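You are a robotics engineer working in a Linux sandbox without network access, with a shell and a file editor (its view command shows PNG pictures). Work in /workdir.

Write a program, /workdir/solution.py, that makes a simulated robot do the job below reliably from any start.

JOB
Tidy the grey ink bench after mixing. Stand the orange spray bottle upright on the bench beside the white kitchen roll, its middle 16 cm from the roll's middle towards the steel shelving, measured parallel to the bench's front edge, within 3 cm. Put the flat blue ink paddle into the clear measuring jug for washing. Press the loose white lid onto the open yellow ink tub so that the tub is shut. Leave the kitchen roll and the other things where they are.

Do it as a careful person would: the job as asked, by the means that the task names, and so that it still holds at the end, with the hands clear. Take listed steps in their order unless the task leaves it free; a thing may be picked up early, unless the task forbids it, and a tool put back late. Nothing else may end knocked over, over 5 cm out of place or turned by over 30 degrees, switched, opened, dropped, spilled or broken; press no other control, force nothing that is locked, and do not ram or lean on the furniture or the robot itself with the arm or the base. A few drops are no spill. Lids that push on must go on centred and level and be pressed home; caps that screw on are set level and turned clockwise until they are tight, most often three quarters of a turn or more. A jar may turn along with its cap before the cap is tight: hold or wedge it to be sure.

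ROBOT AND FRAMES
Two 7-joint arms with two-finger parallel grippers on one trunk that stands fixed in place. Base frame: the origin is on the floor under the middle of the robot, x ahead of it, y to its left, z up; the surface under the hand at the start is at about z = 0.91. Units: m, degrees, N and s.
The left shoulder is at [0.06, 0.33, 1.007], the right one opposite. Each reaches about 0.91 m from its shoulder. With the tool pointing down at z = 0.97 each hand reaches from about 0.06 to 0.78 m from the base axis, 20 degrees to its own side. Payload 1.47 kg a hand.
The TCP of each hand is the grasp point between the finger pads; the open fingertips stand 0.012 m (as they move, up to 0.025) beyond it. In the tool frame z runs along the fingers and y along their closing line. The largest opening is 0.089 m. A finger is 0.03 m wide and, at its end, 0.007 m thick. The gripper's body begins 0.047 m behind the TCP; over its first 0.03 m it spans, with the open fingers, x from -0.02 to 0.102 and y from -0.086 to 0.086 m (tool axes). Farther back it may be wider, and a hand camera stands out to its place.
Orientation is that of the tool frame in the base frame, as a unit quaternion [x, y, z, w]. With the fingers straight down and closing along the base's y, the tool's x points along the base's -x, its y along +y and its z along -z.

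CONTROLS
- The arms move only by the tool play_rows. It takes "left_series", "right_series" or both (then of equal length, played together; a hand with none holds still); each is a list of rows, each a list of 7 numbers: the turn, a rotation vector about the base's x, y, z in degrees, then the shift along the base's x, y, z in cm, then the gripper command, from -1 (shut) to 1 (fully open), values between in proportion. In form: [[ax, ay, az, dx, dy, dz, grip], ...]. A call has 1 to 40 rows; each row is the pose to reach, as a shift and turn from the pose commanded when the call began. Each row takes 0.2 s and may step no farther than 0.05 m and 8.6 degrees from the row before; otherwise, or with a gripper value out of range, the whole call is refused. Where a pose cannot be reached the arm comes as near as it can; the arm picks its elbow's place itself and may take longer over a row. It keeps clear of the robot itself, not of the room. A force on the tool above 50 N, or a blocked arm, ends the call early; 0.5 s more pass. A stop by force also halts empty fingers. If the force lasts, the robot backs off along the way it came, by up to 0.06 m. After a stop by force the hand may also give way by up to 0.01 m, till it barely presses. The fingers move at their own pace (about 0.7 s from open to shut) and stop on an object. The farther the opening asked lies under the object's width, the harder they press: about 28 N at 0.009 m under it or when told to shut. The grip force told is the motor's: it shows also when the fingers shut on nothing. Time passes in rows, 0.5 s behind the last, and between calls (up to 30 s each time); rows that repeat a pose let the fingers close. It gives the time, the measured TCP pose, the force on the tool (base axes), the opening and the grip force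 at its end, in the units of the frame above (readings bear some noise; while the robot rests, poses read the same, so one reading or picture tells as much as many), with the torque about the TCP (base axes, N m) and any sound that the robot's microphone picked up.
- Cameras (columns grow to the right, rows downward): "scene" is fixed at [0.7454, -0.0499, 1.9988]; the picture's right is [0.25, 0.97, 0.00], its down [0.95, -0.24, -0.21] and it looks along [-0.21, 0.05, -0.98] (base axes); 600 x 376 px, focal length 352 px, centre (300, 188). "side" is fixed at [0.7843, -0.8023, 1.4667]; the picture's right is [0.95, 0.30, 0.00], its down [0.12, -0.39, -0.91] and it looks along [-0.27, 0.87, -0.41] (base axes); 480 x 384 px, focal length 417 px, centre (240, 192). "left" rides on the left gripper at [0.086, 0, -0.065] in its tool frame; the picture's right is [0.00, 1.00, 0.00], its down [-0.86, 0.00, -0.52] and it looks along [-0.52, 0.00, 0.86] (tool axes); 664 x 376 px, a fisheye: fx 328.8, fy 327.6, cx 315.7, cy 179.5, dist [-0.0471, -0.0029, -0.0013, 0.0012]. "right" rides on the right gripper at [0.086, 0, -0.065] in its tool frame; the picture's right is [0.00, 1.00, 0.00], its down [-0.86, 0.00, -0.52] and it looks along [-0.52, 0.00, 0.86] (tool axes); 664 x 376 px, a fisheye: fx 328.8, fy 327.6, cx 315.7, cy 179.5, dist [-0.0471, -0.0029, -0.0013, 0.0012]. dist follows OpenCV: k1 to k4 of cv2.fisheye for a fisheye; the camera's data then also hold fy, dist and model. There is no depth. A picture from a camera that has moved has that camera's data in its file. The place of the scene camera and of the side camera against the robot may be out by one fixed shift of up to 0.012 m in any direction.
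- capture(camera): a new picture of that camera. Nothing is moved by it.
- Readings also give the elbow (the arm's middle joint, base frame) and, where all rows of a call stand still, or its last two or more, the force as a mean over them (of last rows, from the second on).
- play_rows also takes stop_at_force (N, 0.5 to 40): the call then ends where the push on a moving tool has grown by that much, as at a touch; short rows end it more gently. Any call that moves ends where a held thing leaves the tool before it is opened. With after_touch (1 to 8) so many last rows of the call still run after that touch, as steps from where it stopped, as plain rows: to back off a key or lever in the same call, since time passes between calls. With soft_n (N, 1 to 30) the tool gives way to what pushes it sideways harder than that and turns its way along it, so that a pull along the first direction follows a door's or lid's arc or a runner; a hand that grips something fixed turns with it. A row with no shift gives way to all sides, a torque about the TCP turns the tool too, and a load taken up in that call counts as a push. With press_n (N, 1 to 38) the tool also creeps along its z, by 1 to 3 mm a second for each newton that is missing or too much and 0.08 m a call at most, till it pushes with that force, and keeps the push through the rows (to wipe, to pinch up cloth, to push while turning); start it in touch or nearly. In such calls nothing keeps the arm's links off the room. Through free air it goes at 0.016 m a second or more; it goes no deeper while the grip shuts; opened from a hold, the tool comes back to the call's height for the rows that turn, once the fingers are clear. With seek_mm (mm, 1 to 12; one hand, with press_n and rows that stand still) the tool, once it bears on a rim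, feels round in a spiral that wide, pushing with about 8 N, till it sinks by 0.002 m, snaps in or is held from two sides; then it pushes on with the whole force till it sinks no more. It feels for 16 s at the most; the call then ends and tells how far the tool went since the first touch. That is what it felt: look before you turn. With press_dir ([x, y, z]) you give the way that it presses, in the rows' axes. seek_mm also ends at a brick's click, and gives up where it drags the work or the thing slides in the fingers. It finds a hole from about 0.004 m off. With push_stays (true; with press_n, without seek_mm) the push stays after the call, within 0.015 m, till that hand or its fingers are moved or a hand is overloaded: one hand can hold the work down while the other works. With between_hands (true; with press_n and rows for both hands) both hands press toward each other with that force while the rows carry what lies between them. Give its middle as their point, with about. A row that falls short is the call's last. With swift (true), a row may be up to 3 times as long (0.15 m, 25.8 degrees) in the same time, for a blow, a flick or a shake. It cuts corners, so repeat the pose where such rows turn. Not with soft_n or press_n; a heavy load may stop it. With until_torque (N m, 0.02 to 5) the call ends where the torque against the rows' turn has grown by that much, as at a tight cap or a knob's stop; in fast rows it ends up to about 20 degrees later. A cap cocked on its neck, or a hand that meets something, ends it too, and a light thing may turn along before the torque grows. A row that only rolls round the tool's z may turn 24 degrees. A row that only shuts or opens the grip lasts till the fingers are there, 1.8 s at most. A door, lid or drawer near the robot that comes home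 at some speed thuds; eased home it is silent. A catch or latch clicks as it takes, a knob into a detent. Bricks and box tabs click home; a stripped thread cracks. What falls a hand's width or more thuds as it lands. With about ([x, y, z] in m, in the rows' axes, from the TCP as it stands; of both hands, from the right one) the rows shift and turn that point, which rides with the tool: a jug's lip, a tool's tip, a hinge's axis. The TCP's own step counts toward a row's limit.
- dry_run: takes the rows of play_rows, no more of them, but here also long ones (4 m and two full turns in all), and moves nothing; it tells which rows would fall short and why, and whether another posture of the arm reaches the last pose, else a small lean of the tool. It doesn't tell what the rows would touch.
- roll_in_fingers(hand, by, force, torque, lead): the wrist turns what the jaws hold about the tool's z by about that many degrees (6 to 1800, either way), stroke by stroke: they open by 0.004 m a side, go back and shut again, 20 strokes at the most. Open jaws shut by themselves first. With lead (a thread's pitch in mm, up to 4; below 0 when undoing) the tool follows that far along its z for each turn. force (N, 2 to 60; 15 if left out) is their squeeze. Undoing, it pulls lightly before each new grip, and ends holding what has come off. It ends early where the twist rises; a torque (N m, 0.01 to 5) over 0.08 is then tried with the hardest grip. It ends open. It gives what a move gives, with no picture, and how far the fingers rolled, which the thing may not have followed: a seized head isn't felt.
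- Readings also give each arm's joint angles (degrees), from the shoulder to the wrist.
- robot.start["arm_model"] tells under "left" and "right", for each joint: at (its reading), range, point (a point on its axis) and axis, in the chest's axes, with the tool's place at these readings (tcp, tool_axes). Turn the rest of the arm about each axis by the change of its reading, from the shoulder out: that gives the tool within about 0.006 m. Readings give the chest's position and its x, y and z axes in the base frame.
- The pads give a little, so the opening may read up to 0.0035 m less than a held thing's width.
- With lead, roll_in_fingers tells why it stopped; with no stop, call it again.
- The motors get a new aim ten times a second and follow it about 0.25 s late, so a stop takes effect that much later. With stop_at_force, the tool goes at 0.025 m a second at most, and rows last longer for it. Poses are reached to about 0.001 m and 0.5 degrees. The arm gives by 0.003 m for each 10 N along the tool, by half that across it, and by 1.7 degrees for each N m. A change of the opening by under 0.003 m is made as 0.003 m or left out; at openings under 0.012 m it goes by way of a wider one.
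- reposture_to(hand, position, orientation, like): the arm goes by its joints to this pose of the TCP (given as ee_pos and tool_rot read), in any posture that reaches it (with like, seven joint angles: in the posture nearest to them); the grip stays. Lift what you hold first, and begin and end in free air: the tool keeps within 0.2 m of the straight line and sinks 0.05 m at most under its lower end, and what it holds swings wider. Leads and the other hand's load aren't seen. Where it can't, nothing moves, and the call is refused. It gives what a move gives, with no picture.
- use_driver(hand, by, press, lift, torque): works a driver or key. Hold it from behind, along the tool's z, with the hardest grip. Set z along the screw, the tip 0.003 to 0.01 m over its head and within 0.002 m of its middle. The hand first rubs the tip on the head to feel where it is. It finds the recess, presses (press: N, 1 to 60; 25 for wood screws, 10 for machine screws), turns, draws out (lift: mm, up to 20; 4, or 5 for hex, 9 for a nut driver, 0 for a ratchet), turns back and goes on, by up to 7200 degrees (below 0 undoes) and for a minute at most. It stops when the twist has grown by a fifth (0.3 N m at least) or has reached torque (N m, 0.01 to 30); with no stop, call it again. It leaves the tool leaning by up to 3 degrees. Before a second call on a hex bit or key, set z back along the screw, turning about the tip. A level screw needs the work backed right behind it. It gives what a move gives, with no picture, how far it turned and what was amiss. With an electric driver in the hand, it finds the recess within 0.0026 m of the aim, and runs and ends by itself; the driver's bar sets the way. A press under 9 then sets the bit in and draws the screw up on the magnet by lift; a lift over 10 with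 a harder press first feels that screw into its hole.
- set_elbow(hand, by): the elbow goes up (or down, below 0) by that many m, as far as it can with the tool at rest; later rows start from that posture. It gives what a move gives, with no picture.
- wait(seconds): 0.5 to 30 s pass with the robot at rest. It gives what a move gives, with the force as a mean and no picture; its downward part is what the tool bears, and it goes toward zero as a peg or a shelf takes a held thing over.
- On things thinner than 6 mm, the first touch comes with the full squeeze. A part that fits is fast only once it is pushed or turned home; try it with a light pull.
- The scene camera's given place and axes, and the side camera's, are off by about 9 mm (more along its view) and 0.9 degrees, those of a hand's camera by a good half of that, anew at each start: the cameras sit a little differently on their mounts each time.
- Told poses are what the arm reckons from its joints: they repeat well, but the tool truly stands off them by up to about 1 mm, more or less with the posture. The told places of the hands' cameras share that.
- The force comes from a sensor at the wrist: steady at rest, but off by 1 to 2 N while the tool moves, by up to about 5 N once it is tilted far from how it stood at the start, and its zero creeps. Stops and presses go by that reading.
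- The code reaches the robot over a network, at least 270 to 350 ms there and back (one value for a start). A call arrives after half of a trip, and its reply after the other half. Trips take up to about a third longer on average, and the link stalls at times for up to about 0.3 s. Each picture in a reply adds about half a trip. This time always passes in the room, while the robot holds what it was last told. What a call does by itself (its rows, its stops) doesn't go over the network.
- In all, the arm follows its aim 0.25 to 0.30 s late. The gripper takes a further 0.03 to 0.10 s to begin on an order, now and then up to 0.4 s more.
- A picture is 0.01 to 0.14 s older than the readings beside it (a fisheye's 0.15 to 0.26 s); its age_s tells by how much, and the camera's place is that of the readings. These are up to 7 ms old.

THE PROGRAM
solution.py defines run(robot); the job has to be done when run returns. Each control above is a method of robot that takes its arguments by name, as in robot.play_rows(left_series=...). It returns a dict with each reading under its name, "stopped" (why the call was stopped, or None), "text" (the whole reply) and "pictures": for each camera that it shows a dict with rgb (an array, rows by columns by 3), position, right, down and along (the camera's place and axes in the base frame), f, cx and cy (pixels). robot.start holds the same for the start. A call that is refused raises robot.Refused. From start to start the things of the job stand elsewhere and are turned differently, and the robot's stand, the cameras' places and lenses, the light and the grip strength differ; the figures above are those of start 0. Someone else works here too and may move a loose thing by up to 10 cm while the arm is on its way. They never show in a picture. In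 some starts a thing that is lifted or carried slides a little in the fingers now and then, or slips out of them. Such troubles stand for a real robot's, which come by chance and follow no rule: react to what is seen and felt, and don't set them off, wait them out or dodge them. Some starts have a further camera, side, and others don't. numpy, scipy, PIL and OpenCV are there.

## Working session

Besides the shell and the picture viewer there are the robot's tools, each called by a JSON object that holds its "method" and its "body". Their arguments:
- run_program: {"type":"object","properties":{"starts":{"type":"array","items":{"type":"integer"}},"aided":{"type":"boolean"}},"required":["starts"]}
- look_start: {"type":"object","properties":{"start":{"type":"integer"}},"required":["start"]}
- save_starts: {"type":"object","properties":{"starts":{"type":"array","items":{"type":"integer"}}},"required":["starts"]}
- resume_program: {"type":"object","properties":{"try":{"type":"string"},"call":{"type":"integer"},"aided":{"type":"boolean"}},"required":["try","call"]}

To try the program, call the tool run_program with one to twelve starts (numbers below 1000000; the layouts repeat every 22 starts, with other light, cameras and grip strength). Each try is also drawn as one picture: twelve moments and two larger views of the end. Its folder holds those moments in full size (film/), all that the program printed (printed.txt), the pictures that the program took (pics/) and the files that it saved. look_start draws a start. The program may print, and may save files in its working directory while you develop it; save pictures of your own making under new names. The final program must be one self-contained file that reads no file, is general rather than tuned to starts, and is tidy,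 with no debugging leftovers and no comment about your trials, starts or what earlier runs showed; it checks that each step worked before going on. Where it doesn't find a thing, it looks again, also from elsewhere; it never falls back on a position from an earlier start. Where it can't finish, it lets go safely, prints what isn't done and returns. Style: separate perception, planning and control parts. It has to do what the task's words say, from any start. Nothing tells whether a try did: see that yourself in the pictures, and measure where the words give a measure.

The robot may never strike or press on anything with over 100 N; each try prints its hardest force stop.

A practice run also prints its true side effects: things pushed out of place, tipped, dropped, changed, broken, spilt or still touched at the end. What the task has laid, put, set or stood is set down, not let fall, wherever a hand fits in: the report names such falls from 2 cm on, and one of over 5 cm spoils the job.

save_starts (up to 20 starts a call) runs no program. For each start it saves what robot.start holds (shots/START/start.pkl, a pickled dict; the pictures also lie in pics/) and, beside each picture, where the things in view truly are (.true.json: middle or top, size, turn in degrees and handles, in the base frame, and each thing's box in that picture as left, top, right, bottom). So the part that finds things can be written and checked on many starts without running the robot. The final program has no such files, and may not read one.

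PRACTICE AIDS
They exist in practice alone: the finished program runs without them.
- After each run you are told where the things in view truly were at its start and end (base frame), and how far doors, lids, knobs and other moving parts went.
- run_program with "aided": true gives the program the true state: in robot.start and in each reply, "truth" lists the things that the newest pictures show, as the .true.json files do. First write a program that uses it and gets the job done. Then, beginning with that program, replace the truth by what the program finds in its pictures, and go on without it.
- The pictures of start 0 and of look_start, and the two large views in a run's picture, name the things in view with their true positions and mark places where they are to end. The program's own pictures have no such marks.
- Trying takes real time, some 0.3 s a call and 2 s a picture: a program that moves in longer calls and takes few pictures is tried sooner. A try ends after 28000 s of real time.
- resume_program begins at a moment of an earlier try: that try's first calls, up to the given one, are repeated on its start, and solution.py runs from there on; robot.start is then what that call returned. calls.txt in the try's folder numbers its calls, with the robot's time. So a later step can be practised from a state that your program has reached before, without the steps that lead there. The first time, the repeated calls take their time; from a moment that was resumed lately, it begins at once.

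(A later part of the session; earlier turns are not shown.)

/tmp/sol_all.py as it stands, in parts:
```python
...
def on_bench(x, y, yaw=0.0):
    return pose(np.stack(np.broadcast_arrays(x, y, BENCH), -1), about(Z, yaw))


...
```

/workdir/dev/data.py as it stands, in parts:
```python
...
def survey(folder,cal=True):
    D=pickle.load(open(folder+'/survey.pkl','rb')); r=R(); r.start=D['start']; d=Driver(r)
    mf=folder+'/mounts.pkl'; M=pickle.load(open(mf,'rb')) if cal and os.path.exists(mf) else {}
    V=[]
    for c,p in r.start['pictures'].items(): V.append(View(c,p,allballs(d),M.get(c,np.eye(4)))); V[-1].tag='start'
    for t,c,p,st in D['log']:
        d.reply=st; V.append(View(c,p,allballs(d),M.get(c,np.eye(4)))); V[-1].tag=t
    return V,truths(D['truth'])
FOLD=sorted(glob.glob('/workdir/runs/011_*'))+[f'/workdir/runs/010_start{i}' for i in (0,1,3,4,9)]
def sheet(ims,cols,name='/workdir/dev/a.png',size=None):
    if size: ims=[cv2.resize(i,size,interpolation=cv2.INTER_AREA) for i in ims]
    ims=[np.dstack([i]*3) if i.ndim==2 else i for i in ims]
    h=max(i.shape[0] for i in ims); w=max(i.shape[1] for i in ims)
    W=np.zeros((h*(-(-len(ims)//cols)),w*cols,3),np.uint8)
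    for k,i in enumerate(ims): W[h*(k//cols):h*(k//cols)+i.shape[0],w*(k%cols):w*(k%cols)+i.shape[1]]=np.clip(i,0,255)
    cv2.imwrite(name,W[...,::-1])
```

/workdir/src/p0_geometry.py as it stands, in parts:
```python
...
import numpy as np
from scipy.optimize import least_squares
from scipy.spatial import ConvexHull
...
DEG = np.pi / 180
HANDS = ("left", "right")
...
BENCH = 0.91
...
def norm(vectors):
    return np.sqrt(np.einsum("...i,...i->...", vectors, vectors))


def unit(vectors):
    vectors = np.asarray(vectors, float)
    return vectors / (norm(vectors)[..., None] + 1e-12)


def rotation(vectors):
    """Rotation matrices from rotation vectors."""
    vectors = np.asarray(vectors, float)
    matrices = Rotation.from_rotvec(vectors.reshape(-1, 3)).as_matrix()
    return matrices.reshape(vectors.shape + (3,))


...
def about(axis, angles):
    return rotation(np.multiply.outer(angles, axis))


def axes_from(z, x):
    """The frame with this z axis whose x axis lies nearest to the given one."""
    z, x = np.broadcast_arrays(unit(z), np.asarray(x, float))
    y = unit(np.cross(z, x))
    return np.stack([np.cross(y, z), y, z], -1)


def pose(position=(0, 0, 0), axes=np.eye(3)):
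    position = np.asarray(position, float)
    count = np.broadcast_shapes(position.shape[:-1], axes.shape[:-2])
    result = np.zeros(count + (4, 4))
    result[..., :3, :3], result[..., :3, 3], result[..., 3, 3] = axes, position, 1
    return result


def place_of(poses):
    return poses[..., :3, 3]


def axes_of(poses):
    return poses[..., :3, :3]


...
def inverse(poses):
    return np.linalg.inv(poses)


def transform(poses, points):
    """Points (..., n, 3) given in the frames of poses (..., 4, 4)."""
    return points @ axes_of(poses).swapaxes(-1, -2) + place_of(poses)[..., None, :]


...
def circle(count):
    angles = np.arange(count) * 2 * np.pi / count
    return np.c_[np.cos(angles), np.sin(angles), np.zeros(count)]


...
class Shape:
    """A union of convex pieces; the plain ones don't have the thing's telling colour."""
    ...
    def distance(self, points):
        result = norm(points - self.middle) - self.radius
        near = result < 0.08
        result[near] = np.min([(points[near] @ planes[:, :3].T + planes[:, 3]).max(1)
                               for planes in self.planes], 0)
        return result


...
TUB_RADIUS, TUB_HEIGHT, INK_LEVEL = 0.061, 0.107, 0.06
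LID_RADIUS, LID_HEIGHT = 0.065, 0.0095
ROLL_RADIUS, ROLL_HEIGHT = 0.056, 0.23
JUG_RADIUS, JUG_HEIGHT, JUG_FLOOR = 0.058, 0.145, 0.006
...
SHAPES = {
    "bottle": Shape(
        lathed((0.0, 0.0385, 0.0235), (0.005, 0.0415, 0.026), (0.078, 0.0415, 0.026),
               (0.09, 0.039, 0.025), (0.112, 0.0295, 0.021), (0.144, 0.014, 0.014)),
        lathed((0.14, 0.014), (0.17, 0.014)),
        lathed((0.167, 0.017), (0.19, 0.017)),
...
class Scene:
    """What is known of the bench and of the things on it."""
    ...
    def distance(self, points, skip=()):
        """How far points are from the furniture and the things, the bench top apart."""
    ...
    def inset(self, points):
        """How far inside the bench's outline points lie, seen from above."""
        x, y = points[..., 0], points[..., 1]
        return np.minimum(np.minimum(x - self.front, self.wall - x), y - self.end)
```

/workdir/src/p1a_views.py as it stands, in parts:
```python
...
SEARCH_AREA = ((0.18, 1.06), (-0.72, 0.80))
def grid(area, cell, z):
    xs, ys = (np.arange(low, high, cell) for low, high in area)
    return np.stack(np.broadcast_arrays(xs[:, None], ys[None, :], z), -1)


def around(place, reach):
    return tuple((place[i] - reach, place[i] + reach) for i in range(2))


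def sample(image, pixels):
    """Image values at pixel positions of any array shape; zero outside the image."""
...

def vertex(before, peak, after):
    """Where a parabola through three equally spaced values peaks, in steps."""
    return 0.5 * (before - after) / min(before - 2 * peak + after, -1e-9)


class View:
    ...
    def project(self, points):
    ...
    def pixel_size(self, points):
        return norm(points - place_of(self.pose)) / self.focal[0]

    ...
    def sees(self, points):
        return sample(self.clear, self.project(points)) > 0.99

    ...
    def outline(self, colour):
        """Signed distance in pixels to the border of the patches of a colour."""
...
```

View /workdir/dev/a.png

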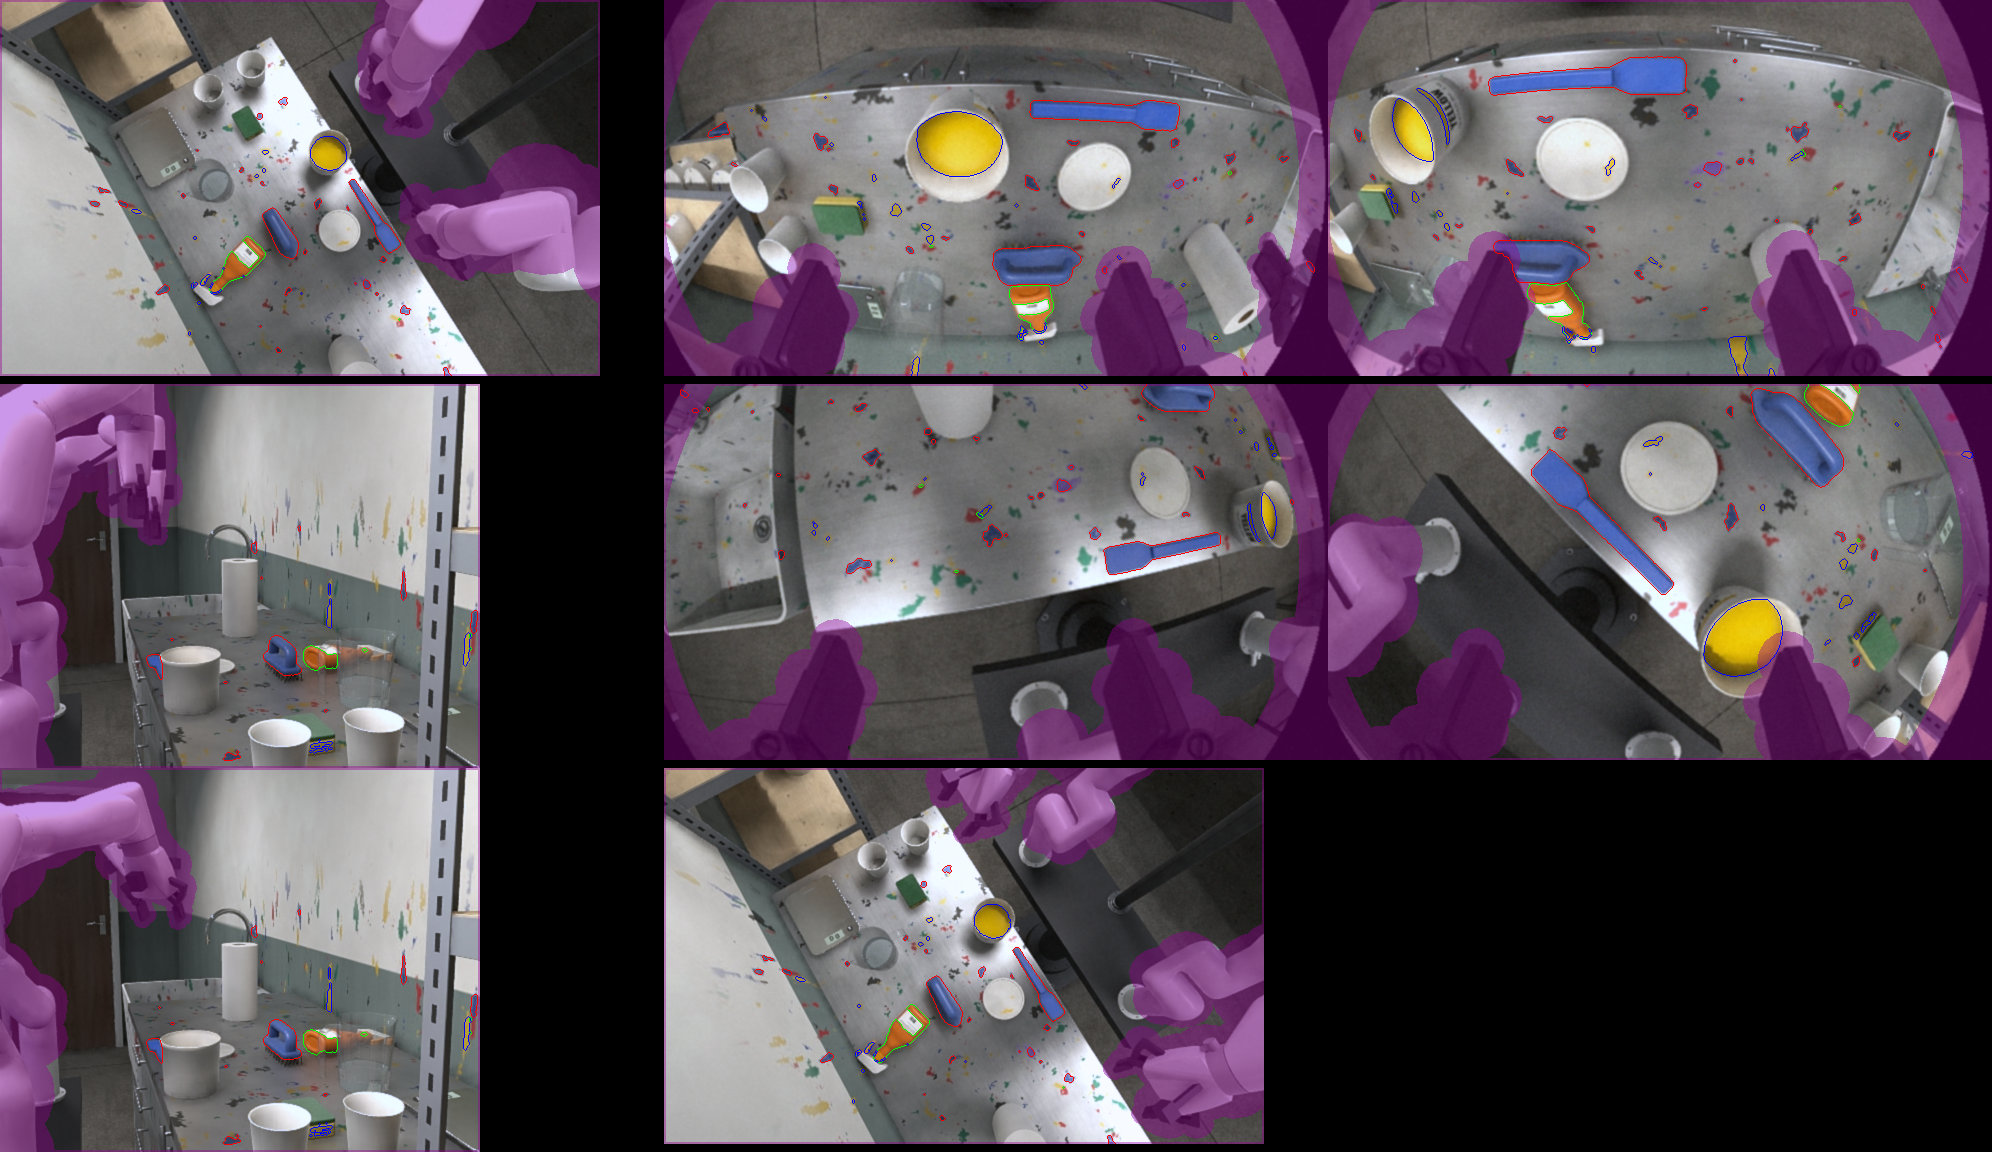

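```bash
cd /workdir/src; cat > p1b_find.py <<'E'


# ----- Round things and the bench, found by edges that agree between the views -----

RINGS = {  # radius and height of each circular edge
    "tub": ((TUB_RADIUS - 0.001, TUB_HEIGHT),),
    "lid": ((LID_RADIUS - 0.001, LID_HEIGHT - 0.002),),
    "roll": ((ROLL_RADIUS, ROLL_HEIGHT), (0.02, ROLL_HEIGHT)),
    "jug": ((JUG_RADIUS, JUG_HEIGHT), (0.05, 0.04), (0.044, JUG_FLOOR)),
}
JUG_HANDLE = [((radius, side, 0.045), (radius, side, 0.125))
              for radius in (0.092, 0.1) for side in (-0.01, 0.01)] + [
              ((0.064, side, 0.133), (0.098, side, 0.133)) for side in (-0.01, 0.01)] + [
              ((-0.05, 0.033 * side, JUG_HEIGHT), (-0.07, 0.008 * side, JUG_HEIGHT))
              for side in (-1, 1)]


def as_complex(pairs):
    return pairs[..., 0] + 1j * pairs[..., 1]


def edge_map(views, points):
    """The views' edges laid onto a level grid of points, as complex numbers with
    twice the gradient's angle, and how many views see each point."""
    total, seen = 0, 0
    for view in views:
        pixels = view.project(points)
        edges = as_complex(sample(view.edges, pixels))
        along_x, along_y = np.gradient(as_complex(pixels), axis=(0, 1))
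        gradient = np.sqrt(edges).conj()
        laid = ((along_x * gradient).real + 1j * (along_y * gradient).real) ** 2
        total = total + laid * (np.abs(edges) / (np.abs(laid) + 1e-9))
        seen = seen + sample(view.clear, pixels)
    return total, seen


def edge_support(views, points, tangents):
    """Mean agreement (-1 to 1) of the views' edges with curves through points (..., n, 3)."""
    total, seen = 0, 0
    for view in views:
        pixels = view.project(points)
        heading = as_complex(view.project(points + 0.001 * tangents) - pixels) ** 2
        edges = as_complex(sample(view.edges, pixels))
        weight = np.minimum(0.001 / view.pixel_size(points), 1.5)
        total = total - (weight * (edges * heading.conj()).real / (np.abs(heading) + 1e-9)).mean(-1)
        seen = seen + (weight * sample(view.clear, pixels)).mean(-1)
    return total / (seen + 0.15)


def ring_map(views, rings, area, cell=0.003):
    """How well rings agree with the views, for each place on the bench in an area."""
    score = 0
    for radius, height in rings:
        edges, seen = edge_map(views, grid(area, cell, BENCH + height))
        steps = np.arange(-int(radius / cell) - 2, int(radius / cell) + 3) * cell
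        offsets = steps[:, None] + 1j * steps
        band = np.maximum(1 - np.abs(np.abs(offsets) - radius) / cell, 0)
        kernel = np.exp(2j * np.angle(offsets)) * band / band.sum()
        support, seen, across = (
            cv2.filter2D(np.float32(image), -1, weights, borderType=cv2.BORDER_CONSTANT)
            for image, weights in ((edges.real, kernel.real), (seen, np.abs(kernel)),
                                   (edges.imag, kernel.imag)))
        score = score + (support + across) / np.sqrt((seen + 0.5) * len(views))
    return score / len(rings)


def fit_rings(views, rings, guess, reach=0.006):
    """The pose near a guess at which rings agree best with the views, and how well."""
    spokes = circle(60)
    points = np.vstack([spokes * radius + height * Z for radius, height in rings])
    tangents = np.tile(np.cross(Z, spokes), (len(rings), 1))
    place = place_of(guess)
    for step in (reach / 4, reach / 12, 0.00015):
        tried = place + grid(around((0, 0), 4.5 * step), step, 0.0).reshape(-1, 3) + (X + Y) * step / 2
        support = edge_support(views, tried[:, None] + points, tangents)
        place = tried[support.argmax()]
    return pose(place, axes_of(guess)), support.max()


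def find_round(views, name, scene, area=SEARCH_AREA):
    """The pose of a round thing that stands on the bench, and how well it is seen."""
    places = grid(area, 0.003, BENCH)
    area = tuple((low - 0.075, high + 0.075) for low, high in area)
    score = ring_map(views, RINGS[name], area)[25:25 + places.shape[0], 25:25 + places.shape[1]]
    if name == "tub":
        score *= colour_votes(views, "yellow", places + INK_LEVEL * Z) > 0.3
    room = scene.distance(places + 0.005 * Z, skip=(name,))
    score *= (room > 0.03) & (scene.inset(places) > 0.02)
    best = places.reshape(-1, 3)[score.argmax()]
    found, support = fit_rings(views, RINGS[name], pose(best))
    return (turn_jug(views, found) if name == "jug" else found), support


def turn_jug(views, jug):
    """The jug's pose, turned so that its handle and spout match the views."""
    starts, ends = np.array(JUG_HANDLE).swapaxes(0, 1)
    points = np.linspace(starts, ends, 10).reshape(-1, 3)
    tangents = np.tile(unit(ends - starts), (10, 1))
    poses = pose(place_of(jug), about(Z, np.arange(0, 360, 1.5) * DEG))
    support = edge_support(views, transform(poses, points),
                           tangents @ axes_of(poses).swapaxes(1, 2))
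    return poses[support.argmax()]


def find_bench(views):
    """The bench's front edge and wall (x) and its end at the shelving (y)."""
    points = grid(SEARCH_AREA, 0.003, BENCH)
    edges, seen = edge_map(views, points)
    across = edges.real / (seen + 2)
    xs, ys = points[:, 0, 0], points[0, :, 1]
    along_y = across[:, np.abs(ys) < 0.45].mean(1)
    front, wall = (xs[np.argmax(along_y * side)] for side in (xs < 0.5, xs > 0.75))
    along_x = -across[(xs > front) & (xs < wall)].mean(0)
    return front, wall, ys[np.argmax(along_x * (ys < -0.4))]


# ----- Coloured things, found by their outlines -----

COLOUR_OF = {"bottle": "orange", "paddle": "blue", "brush": "blue"}


def colour_votes(views, colour, points):
    """The share of the views that show a colour where points lie."""
    votes, seen = 0, 0.5
    for view in views:
        pixels = view.project(points)
        clear = sample(view.clear, pixels)
        depth = -sample(view.outline(colour), pixels) * view.pixel_size(points)
        votes, seen = votes + clear * np.clip(0.5 + depth / 0.006, 0, 1), seen + clear
    return votes / seen


def rim_points(view, shape, where):
    """Points of a shape, in its own frame, that form its coloured outline in a view."""
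    to_camera = inverse(view.pose) @ where
    if transform(to_camera, shape.corners)[:, 2].min() < 0.01:
        return np.zeros((0, 3))

    def flat(points):
        local = transform(to_camera, points)
        return local[:, :2] / local[:, 2:]

    hulls, rims = [ConvexHull(flat(piece)) for piece in shape.pieces], []
    for piece, hull in zip(shape.pieces[:shape.coloured], hulls):
        loop = piece[np.r_[hull.vertices, hull.vertices[0]]]
        run = np.r_[0, norm(np.diff(loop, axis=0)).cumsum()]
        rim = np.array([np.interp(np.arange(0, run[-1], 0.004), run, part) for part in loop.T]).T
        for other in hulls:
            if other is not hull:
                rim = rim[(flat(rim) @ other.equations[:, :2].T + other.equations[:, 2]).max(1) > 0.002]
        rims.append(rim)
    rim = np.vstack(rims)
    return rim[view.sees(transform(where, rim))]


def fit_outline(views, name, guess, freedom=(0.03, 0.5), scales=(0.008, 0.003, 0.001)):
    """The pose near a guess whose outline matches the views best, and the share of
    that outline which the views confirm. Freedom is how far the guess may be off
    in place and in angle, for all axes or for each of the thing's own."""
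    shape, where = SHAPES[name], guess
    pivot = pose(shape.middle)
    spread = np.concatenate([np.broadcast_to(part, 3) for part in freedom])

    def varied(values):
        return guess @ pivot @ pose(values[:3], rotation(values[3:])) @ inverse(pivot)

    def misses(where, rims):
        return np.concatenate([
            sample_finely(view.outline(COLOUR_OF[name]), view.project(transform(where, rim)))
            * view.pixel_size(place_of(where)) for view, rim in zip(views, rims)])

    def residuals(values, rims, noise):
        return np.r_[misses(varied(values * spread), rims) / noise, values]

    values = np.zeros(6)
    for scale in scales:
        rims = [rim_points(view, shape, where) for view in views]
        sizes = np.repeat([view.pixel_size(place_of(where)) for view in views],
                          [len(rim) for rim in rims])
        if len(sizes) < 25:
            return guess, 0.0
        values = least_squares(residuals, values, loss="arctan", f_scale=0.5, max_nfev=15,
                               args=(rims, 3 * np.hypot(scale, sizes))).x
        where = varied(values * spread)
    confirmed = np.abs(misses(where, rims)) < 0.0012 + sizes
    return where, np.average(confirmed, weights=1 / sizes)


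def probes(name, random):
    """Points just inside a thing's coloured part, and points just outside it."""
    shape = SHAPES[name]
    coloured = Shape(*shape.pieces[:shape.coloured])
    points = random.uniform(shape.corners.min(0) - 0.02, shape.corners.max(0) + 0.02, (6000, 3))
    depth = coloured.distance(points)
    beside = (depth > 0.008) & (depth < 0.02) & (np.abs(points[:, 1 if name == "bottle" else 2]
                                                        - shape.middle[1 if name == "bottle" else 2]) < 0.008)
    return points[depth < 0][:40], points[beside][:40]


def find_coloured(views, name, scene, random):
    """The pose of a coloured thing anywhere over the bench, and how well it is seen."""
    shape, colour = SHAPES[name], COLOUR_OF[name]
    cells = np.vstack([grid(SEARCH_AREA, 0.011, BENCH + height).reshape(-1, 3)
                       for height in np.arange(0.006, 0.22, 0.02)])
    cells = cells[scene.inset(cells) > -0.02]
    cells = cells[colour_votes(views, colour, cells) > 0.55]
    if len(cells) < 3:
        return pose(), 0.0
    inside, outside = probes(name, random)

    def merit(poses):
        return (colour_votes(views, colour, transform(poses, inside)).mean(-1)
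                - 0.7 * colour_votes(views, colour, transform(poses, outside)).mean(-1))

    first, second = cells[random.integers(len(cells), size=(2, 40000))]
    keep = np.flatnonzero(np.abs(norm(second - first) / shape.radius - 0.9) < 0.6)[:1500]
    length = unit(second - first)[keep]
    if name == "brush":
        length[:, 2] = 0
    width = np.cross(Z, length) + random.normal(size=length.shape) * np.abs(length[:, 2:])
    axes = axes_from(length, width * random.choice((-1, 1), (len(keep), 1)))
    if name != "bottle":
        axes = axes_from(length, width)[..., [2, 0, 1]]
    poses = pose((first + second)[keep] / 2, axes) @ pose(-shape.middle)
    for size in (0.02, 0.012, 0.007):
        poses = poses[np.argsort(-merit(poses))[:30]]
        steps = random.normal(size=(2, 20, len(poses), 3)) * (np.arange(20) > 0)[:, None, None]
        tried = poses @ pose(shape.middle + steps[0] * size * 0.6, rotation(steps[1] * size * 8)) @ pose(-shape.middle)
        poses = tried[merit(tried).argmax(0), np.arange(len(poses))]
    best = poses[merit(poses).argmax()]
    flips = [np.eye(3), about(Z, np.pi)] + [about(X, np.pi), about(Y, np.pi)] * (name == "bottle")
    return max((fit_outline(views, name, best @ pose(shape.middle, flip) @ pose(-shape.middle))
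                for flip in flips), key=lambda fit: fit[1])
E
python3 - <<'E'
s=open('/workdir/src/p1a_views.py').read()
s=s.replace('''def vertex(''','''def sample_finely(image, pixels):
    """Like sample, for few pixels of a plain image, and smooth enough to fit with."""
    return map_coordinates(image, pixels.T[::-1], output=float, order=1, mode="nearest")


def vertex(''')
open('/workdir/src/p1a_views.py','w').write(s)
E
sed -i 's/^from scipy.optimize import least_squares/from scipy.ndimage import map_coordinates\nfrom scipy.optimize import least_squares/' p0_geometry.py
cat > ../dev/t.py <<'E'
from data import *
rng=np.random.default_rng(0)
for f in FOLD:
    V,T=survey(f); t=time.time(); sc=Scene()
    V=[v for v in V if v.camera in HANDS or v.tag=='home']
    sc.front,sc.wall,sc.end=find_bench(V); b=T['bench']['top']
    o=f[-8:]+' B %.0f %.0f %.0f'%((sc.front-b[0])*1e3,(sc.wall-b[0])*1e3,(sc.end-b[1])*1e3)
    for n in('bottle','paddle','brush'):
        W,q=find_coloured(V,n,sc,rng); sc.things[n]=W; c=transform(W,SHAPES[n].middle[None])[0]
        o+=f' |{n[:3]} {q:.2f} '+(' '.join('%.0f'%x for x in (c-T[n]['centre'])*1e3) if n in T else '--')
    t1=time.time()-t
    for n in('tub','roll','lid','jug'):
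        W,q=find_round(V,n,sc); sc.things[n]=W
        o+=f' |{n[:3]} {q:.2f} '+(' '.join('%.1f'%x for x in (place_of(W)-T[n].get('axis',T[n]['centre']))[:2]*1e3) if n in T else '--')
    o+=' yaw %.0f'%((np.arctan2(W[1,0],W[0,0])/DEG-T['jug']['yaw']+180)%360-180)
    print(o,'t %.1f %.1f'%(t1,time.time()-t))
    pickle.dump(sc.__dict__,open(f+'/scene.pkl','wb'))
E
cd ../dev; python3 t.py
```

```text
start110 B -311 307 -647 |bot 0.79 1 1 -0 |pad 0.92 -0 0 -1 |bru 0.76 2 -0 -1 |tub 0.86 1.9 0.0 |rol 0.87 0.2 0.4 |lid 0.85 -0.1 0.9 |jug 0.25 2.5 0.1 yaw -0 t 2.2 4.2
start111 B -310 308 -647 |bot 0.79 0 0 -0 |pad 0.98 0 -0 -1 |bru 0.81 -3 2 -2 |tub 0.87 2.2 0.7 |rol 0.87 -0.3 -1.3 |lid 0.90 -0.3 -1.5 |jug 0.18 2.0 0.1 yaw -1 t 2.0 3.9
start112 B -309 306 -649 |bot 0.83 1 -0 0 |pad 0.98 -0 -1 -1 |bru 0.75 -2 1 -2 |tub 0.87 2.2 -0.5 |rol 0.87 -0.2 -1.0 |lid 0.89 -0.6 -0.5 |jug 0.30 2.1 -2.0 yaw -1 t 2.2 4.0
start113 B -311 307 -650 |bot 0.78 1 -0 0 |pad 0.96 0 -0 -1 |bru 0.74 -2 -0 -1 |tub 0.86 1.9 0.7 |rol 0.84 0.9 -0.5 |lid 0.83 -0.1 -1.0 |jug 0.29 0.7 -1.2 yaw 0 t 2.2 4.1
start114 B -310 305 -647 |bot 0.78 0 -1 0 |pad 0.95 -0 -1 -1 |bru 0.75 -2 1 -3 |tub 0.89 1.7 -0.5 |rol 0.87 -0.8 -1.6 |lid 0.84 0.2 -0.8 |jug 0.24 0.4 -2.4 yaw -2 t 2.1 3.9
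start115 B -309 309 -646 |bot 0.83 1 1 0 |pad 0.98 1 -0 -1 |bru 0.75 -1 2 -2 |tub 0.88 2.0 0.2 |rol 0.87 -1.0 -0.8 |lid 0.86 0.4 -0.1 |jug 0.28 1.5 -1.4 yaw -0 t 2.1 4.1
start116 B -309 306 -647 |bot 0.37 48 -8 -8 |pad 0.96 0 -1 -1 |bru 0.72 -2 1 -3 |tub 0.87 1.0 -1.1 |rol 0.83 -1.0 -2.1 |lid 0.83 -0.1 -1.5 |jug 0.27 1.7 -1.1 yaw 0 t 2.1 4.1
start117 B -309 306 -648 |bot 0.79 0 0 -0 |pad 0.95 -0 -0 -1 |bru 0.67 1 -0 -2 |tub 0.87 0.7 0.2 |rol 0.87 -0.8 -0.8 |lid 0.88 -0.6 0.0 |jug 0.18 -0.4 0.1 yaw -172 t 2.2 4.3
start118 B -309 306 -647 |bot 0.78 1 1 0 |pad 0.94 -0 0 -1 |bru 0.77 -2 1 -3 |tub 0.83 2.4 1.0 |rol 0.85 -0.8 0.2 |lid 0.84 0.2 -0.5 |jug 0.21 2.1 0.9 yaw 1 t 2.3 4.3
start119 B -310 308 -647 |bot 0.78 0 2 0 |pad 0.98 -1 -1 -1 |bru 0.80 -2 3 -2 |tub 0.87 2.2 1.0 |rol 0.87 -0.6 -0.6 |lid 0.92 -0.5 0.0 |jug 0.28 1.5 1.6 yaw -2 t 2.3 4.3
start120 B -308 307 -650 |bot 0.74 2 1 0 |pad 0.98 1 -1 -1 |bru 0.76 -1 -0 -1 |tub 0.83 3.9 -0.1 |rol 0.86 0.4 -1.0 |lid 0.80 1.2 -0.3 |jug 0.23 4.7 0.1 yaw 2 t 2.4 4.7
0_start0 B -311 307 -650 |bot 0.35 68 7 -23 |pad 0.95 0 0 -1 |bru 0.73 -1 1 -2 |tub 0.86 1.9 0.2 |rol 0.87 -0.5 -0.5 |lid 0.89 -0.1 1.0 |jug 0.30 2.5 -0.6 yaw -0 t 2.2 4.1
0_start1 B -310 308 -644 |bot 0.77 0 2 0 |pad 0.97 1 -1 -1 |bru 0.77 -2 1 -2 |tub 0.83 3.4 1.5 |rol 0.81 -1.5 -1.2 |lid 0.89 0.2 -1.1 |jug 0.20 2.8 1.4 yaw -1 t 2.2 4.1
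0_start3 B -308 307 -644 |bot 0.84 1 1 0 |pad 0.96 1 1 -0 |bru 0.72 -2 1 -2 |tub 0.84 1.9 1.2 |rol 0.86 0.7 -0.6 |lid 0.72 0.0 0.4 |jug 0.30 0.2 2.3 yaw 0 t 2.1 4.2
0_start4 B -310 305 -647 |bot 0.71 -1 -1 0 |pad 0.95 -0 -1 -0 |bru 0.68 -1 0 -3 |tub 0.85 0.7 -0.8 |rol 0.88 -0.8 -1.6 |lid 0.90 -1.6 -1.1 |jug 0.21 -1.4 -2.6 yaw -2 t 2.2 4.1
0_start9 B -310 305 -647 |bot 0.82 -0 1 0 |pad 0.98 -1 -1 -1 |bru 0.80 -3 1 -2 |tub 0.86 1.4 1.4 |rol 0.88 -0.3 -1.3 |lid 0.90 -0.5 -1.0 |jug 0.28 0.3 0.8 yaw 0 t 2.2 4.4
```

```bash
cd /workdir/dev; cat > t.py <<'E'
from data import *
rs=np.arange(0.012,0.11,0.0005); acc={}
sp=circle(48); tg=np.cross(Z,sp)
for f in FOLD[:11]:
    V,T=survey(f); V=[v for v in V if v.camera in HANDS]
    for n,zs in(('tub',np.arange(-0.005,0.12,0.001)),('lid',np.arange(-0.01,0.025,0.001)),('jug',np.arange(-0.005,0.155,0.001)),('roll',np.arange(0.215,0.24,0.001))):
        c=np.array(T[n].get('axis',T[n]['centre'])); c[2]=BENCH
        r=rs[rs<0.07]
        P=c+r[None,:,None,None]*sp+zs[::-1,None,None,None]*Z
        acc[n]=acc.get(n,0)+edge_support(V,P,tg)/11
    W=on_bench(*T['jug']['axis'][:2],T['jug']['yaw']*DEG)
    xs=np.arange(0.05,0.115,0.0005)
    # vertical lines: plan view
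    ys=np.arange(-0.02,0.02,0.0005)
    P=np.stack(np.broadcast_arrays(xs[None,:,None],ys[:,None,None],np.linspace(0.05,0.12,8)),-1)
    acc['vert']=acc.get('vert',0)+edge_support(V,transform(W,P),Z)/11
    zs=np.arange(0.02,0.155,0.001)[::-1]
    P=np.stack(np.broadcast_arrays(xs[None,:,None],np.linspace(-.007,.007,4),zs[:,None,None]),-1)
    acc['cross']=acc.get('cross',0)+edge_support(V,transform(W,P),W[:3,1])/11
    P=np.stack(np.broadcast_arrays(np.linspace(.066,.09,6),ys[None,:,None],zs[:,None,None]),-1)
    acc['bar']=acc.get('bar',0)+edge_support(V,transform(W,P),W[:3,0])/11
    P=np.stack(np.broadcast_arrays(np.arange(-.08,-.03,.0005)[None,:],np.arange(-.05,.05,.0005)[:,None],0.144),-1)
    e,s=edge_map(V,transform(W,P)); acc['spout']=acc.get('spout',0)+(e/(s+1)*np.exp(-2j*T['jug']['yaw']*DEG))/11
acc['spout']=np.abs(acc['spout'])
import scipy.ndimage as nd
ims=[]
ax={'tub':(rs,np.arange(-0.005,0.12,0.001)[::-1]),'lid':(rs,np.arange(-0.01,0.025,0.001)[::-1]),'jug':(rs,np.arange(-0.005,0.155,0.001)[::-1]),'roll':(rs,np.arange(0.215,0.24,0.001)[::-1]),'vert':(xs,ys),'cross':(xs,zs),'bar':(ys,zs),'spout':(np.arange(-.08,-.03,.0005),np.arange(-.05,.05,.0005))}
for n,a in acc.items():
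    pk=np.argwhere((a==nd.maximum_filter(a,7))&(a>0.4*a.max())); pk=sorted(pk,key=lambda p:-a[tuple(p)])[:9]
    print(n,[(round(ax[n][0][j]*1e3,1).item(),round(ax[n][1][i]*1e3,1).item(),round(a[i,j],2).item()) for i,j in pk])
    ims.append(cv2.resize(np.float32(np.clip(a/a.max(),0,1)*255),None,fx=2,fy=2 if n in('vert','spout') else 4))
sheet(ims,8)
E
python3 t.py
```

```text
tub [(60.5, 109.0, 0.85), (51.0, 66.0, 0.61), (52.5, 92.0, 0.59), (59.0, 47.0, 0.58), (44.0, 80.0, 0.52), (56.5, 10.0, 0.47), (59.0, 27.0, 0.45)]
lid [(63.5, 9.0, 0.86)]
jug [(51.0, 45.0, 0.4), (51.5, 10.0, 0.27), (59.5, 146.0, 0.24), (46.0, 24.0, 0.23)]
roll [(20.5, 229.0, 0.93), (55.5, 228.0, 0.8)]
vert [(91.0, -10.5, 0.16), (98.0, 10.5, 0.16), (91.0, 11.0, 0.16), (56.5, 5.0, 0.16), (53.5, -17.5, 0.15), (56.0, -11.0, 0.14), (57.5, 14.0, 0.14), (57.0, -4.5, 0.14), (51.5, 6.0, 0.14)]
cross [(51.0, 44.0, 0.41), (96.5, 125.0, 0.23), (58.5, 146.0, 0.21), (59.5, 134.0, 0.21), (56.5, 135.0, 0.19), (54.0, 32.0, 0.17), (50.0, 20.0, 0.16), (102.0, 115.0, 0.16)]
bar [(10.0, 134.0, 0.41), (-10.0, 135.0, 0.37)]
spout [(-47.5, -24.5, 0.16), (-46.0, -38.5, 0.16), (-66.0, 9.5, 0.15), (-50.5, -20.0, 0.14), (-42.0, 43.0, 0.14), (-38.0, 49.5, 0.13), (-44.5, 39.5, 0.13), (-56.5, -8.5, 0.13), (-72.5, -18.5, 0.13)]
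```

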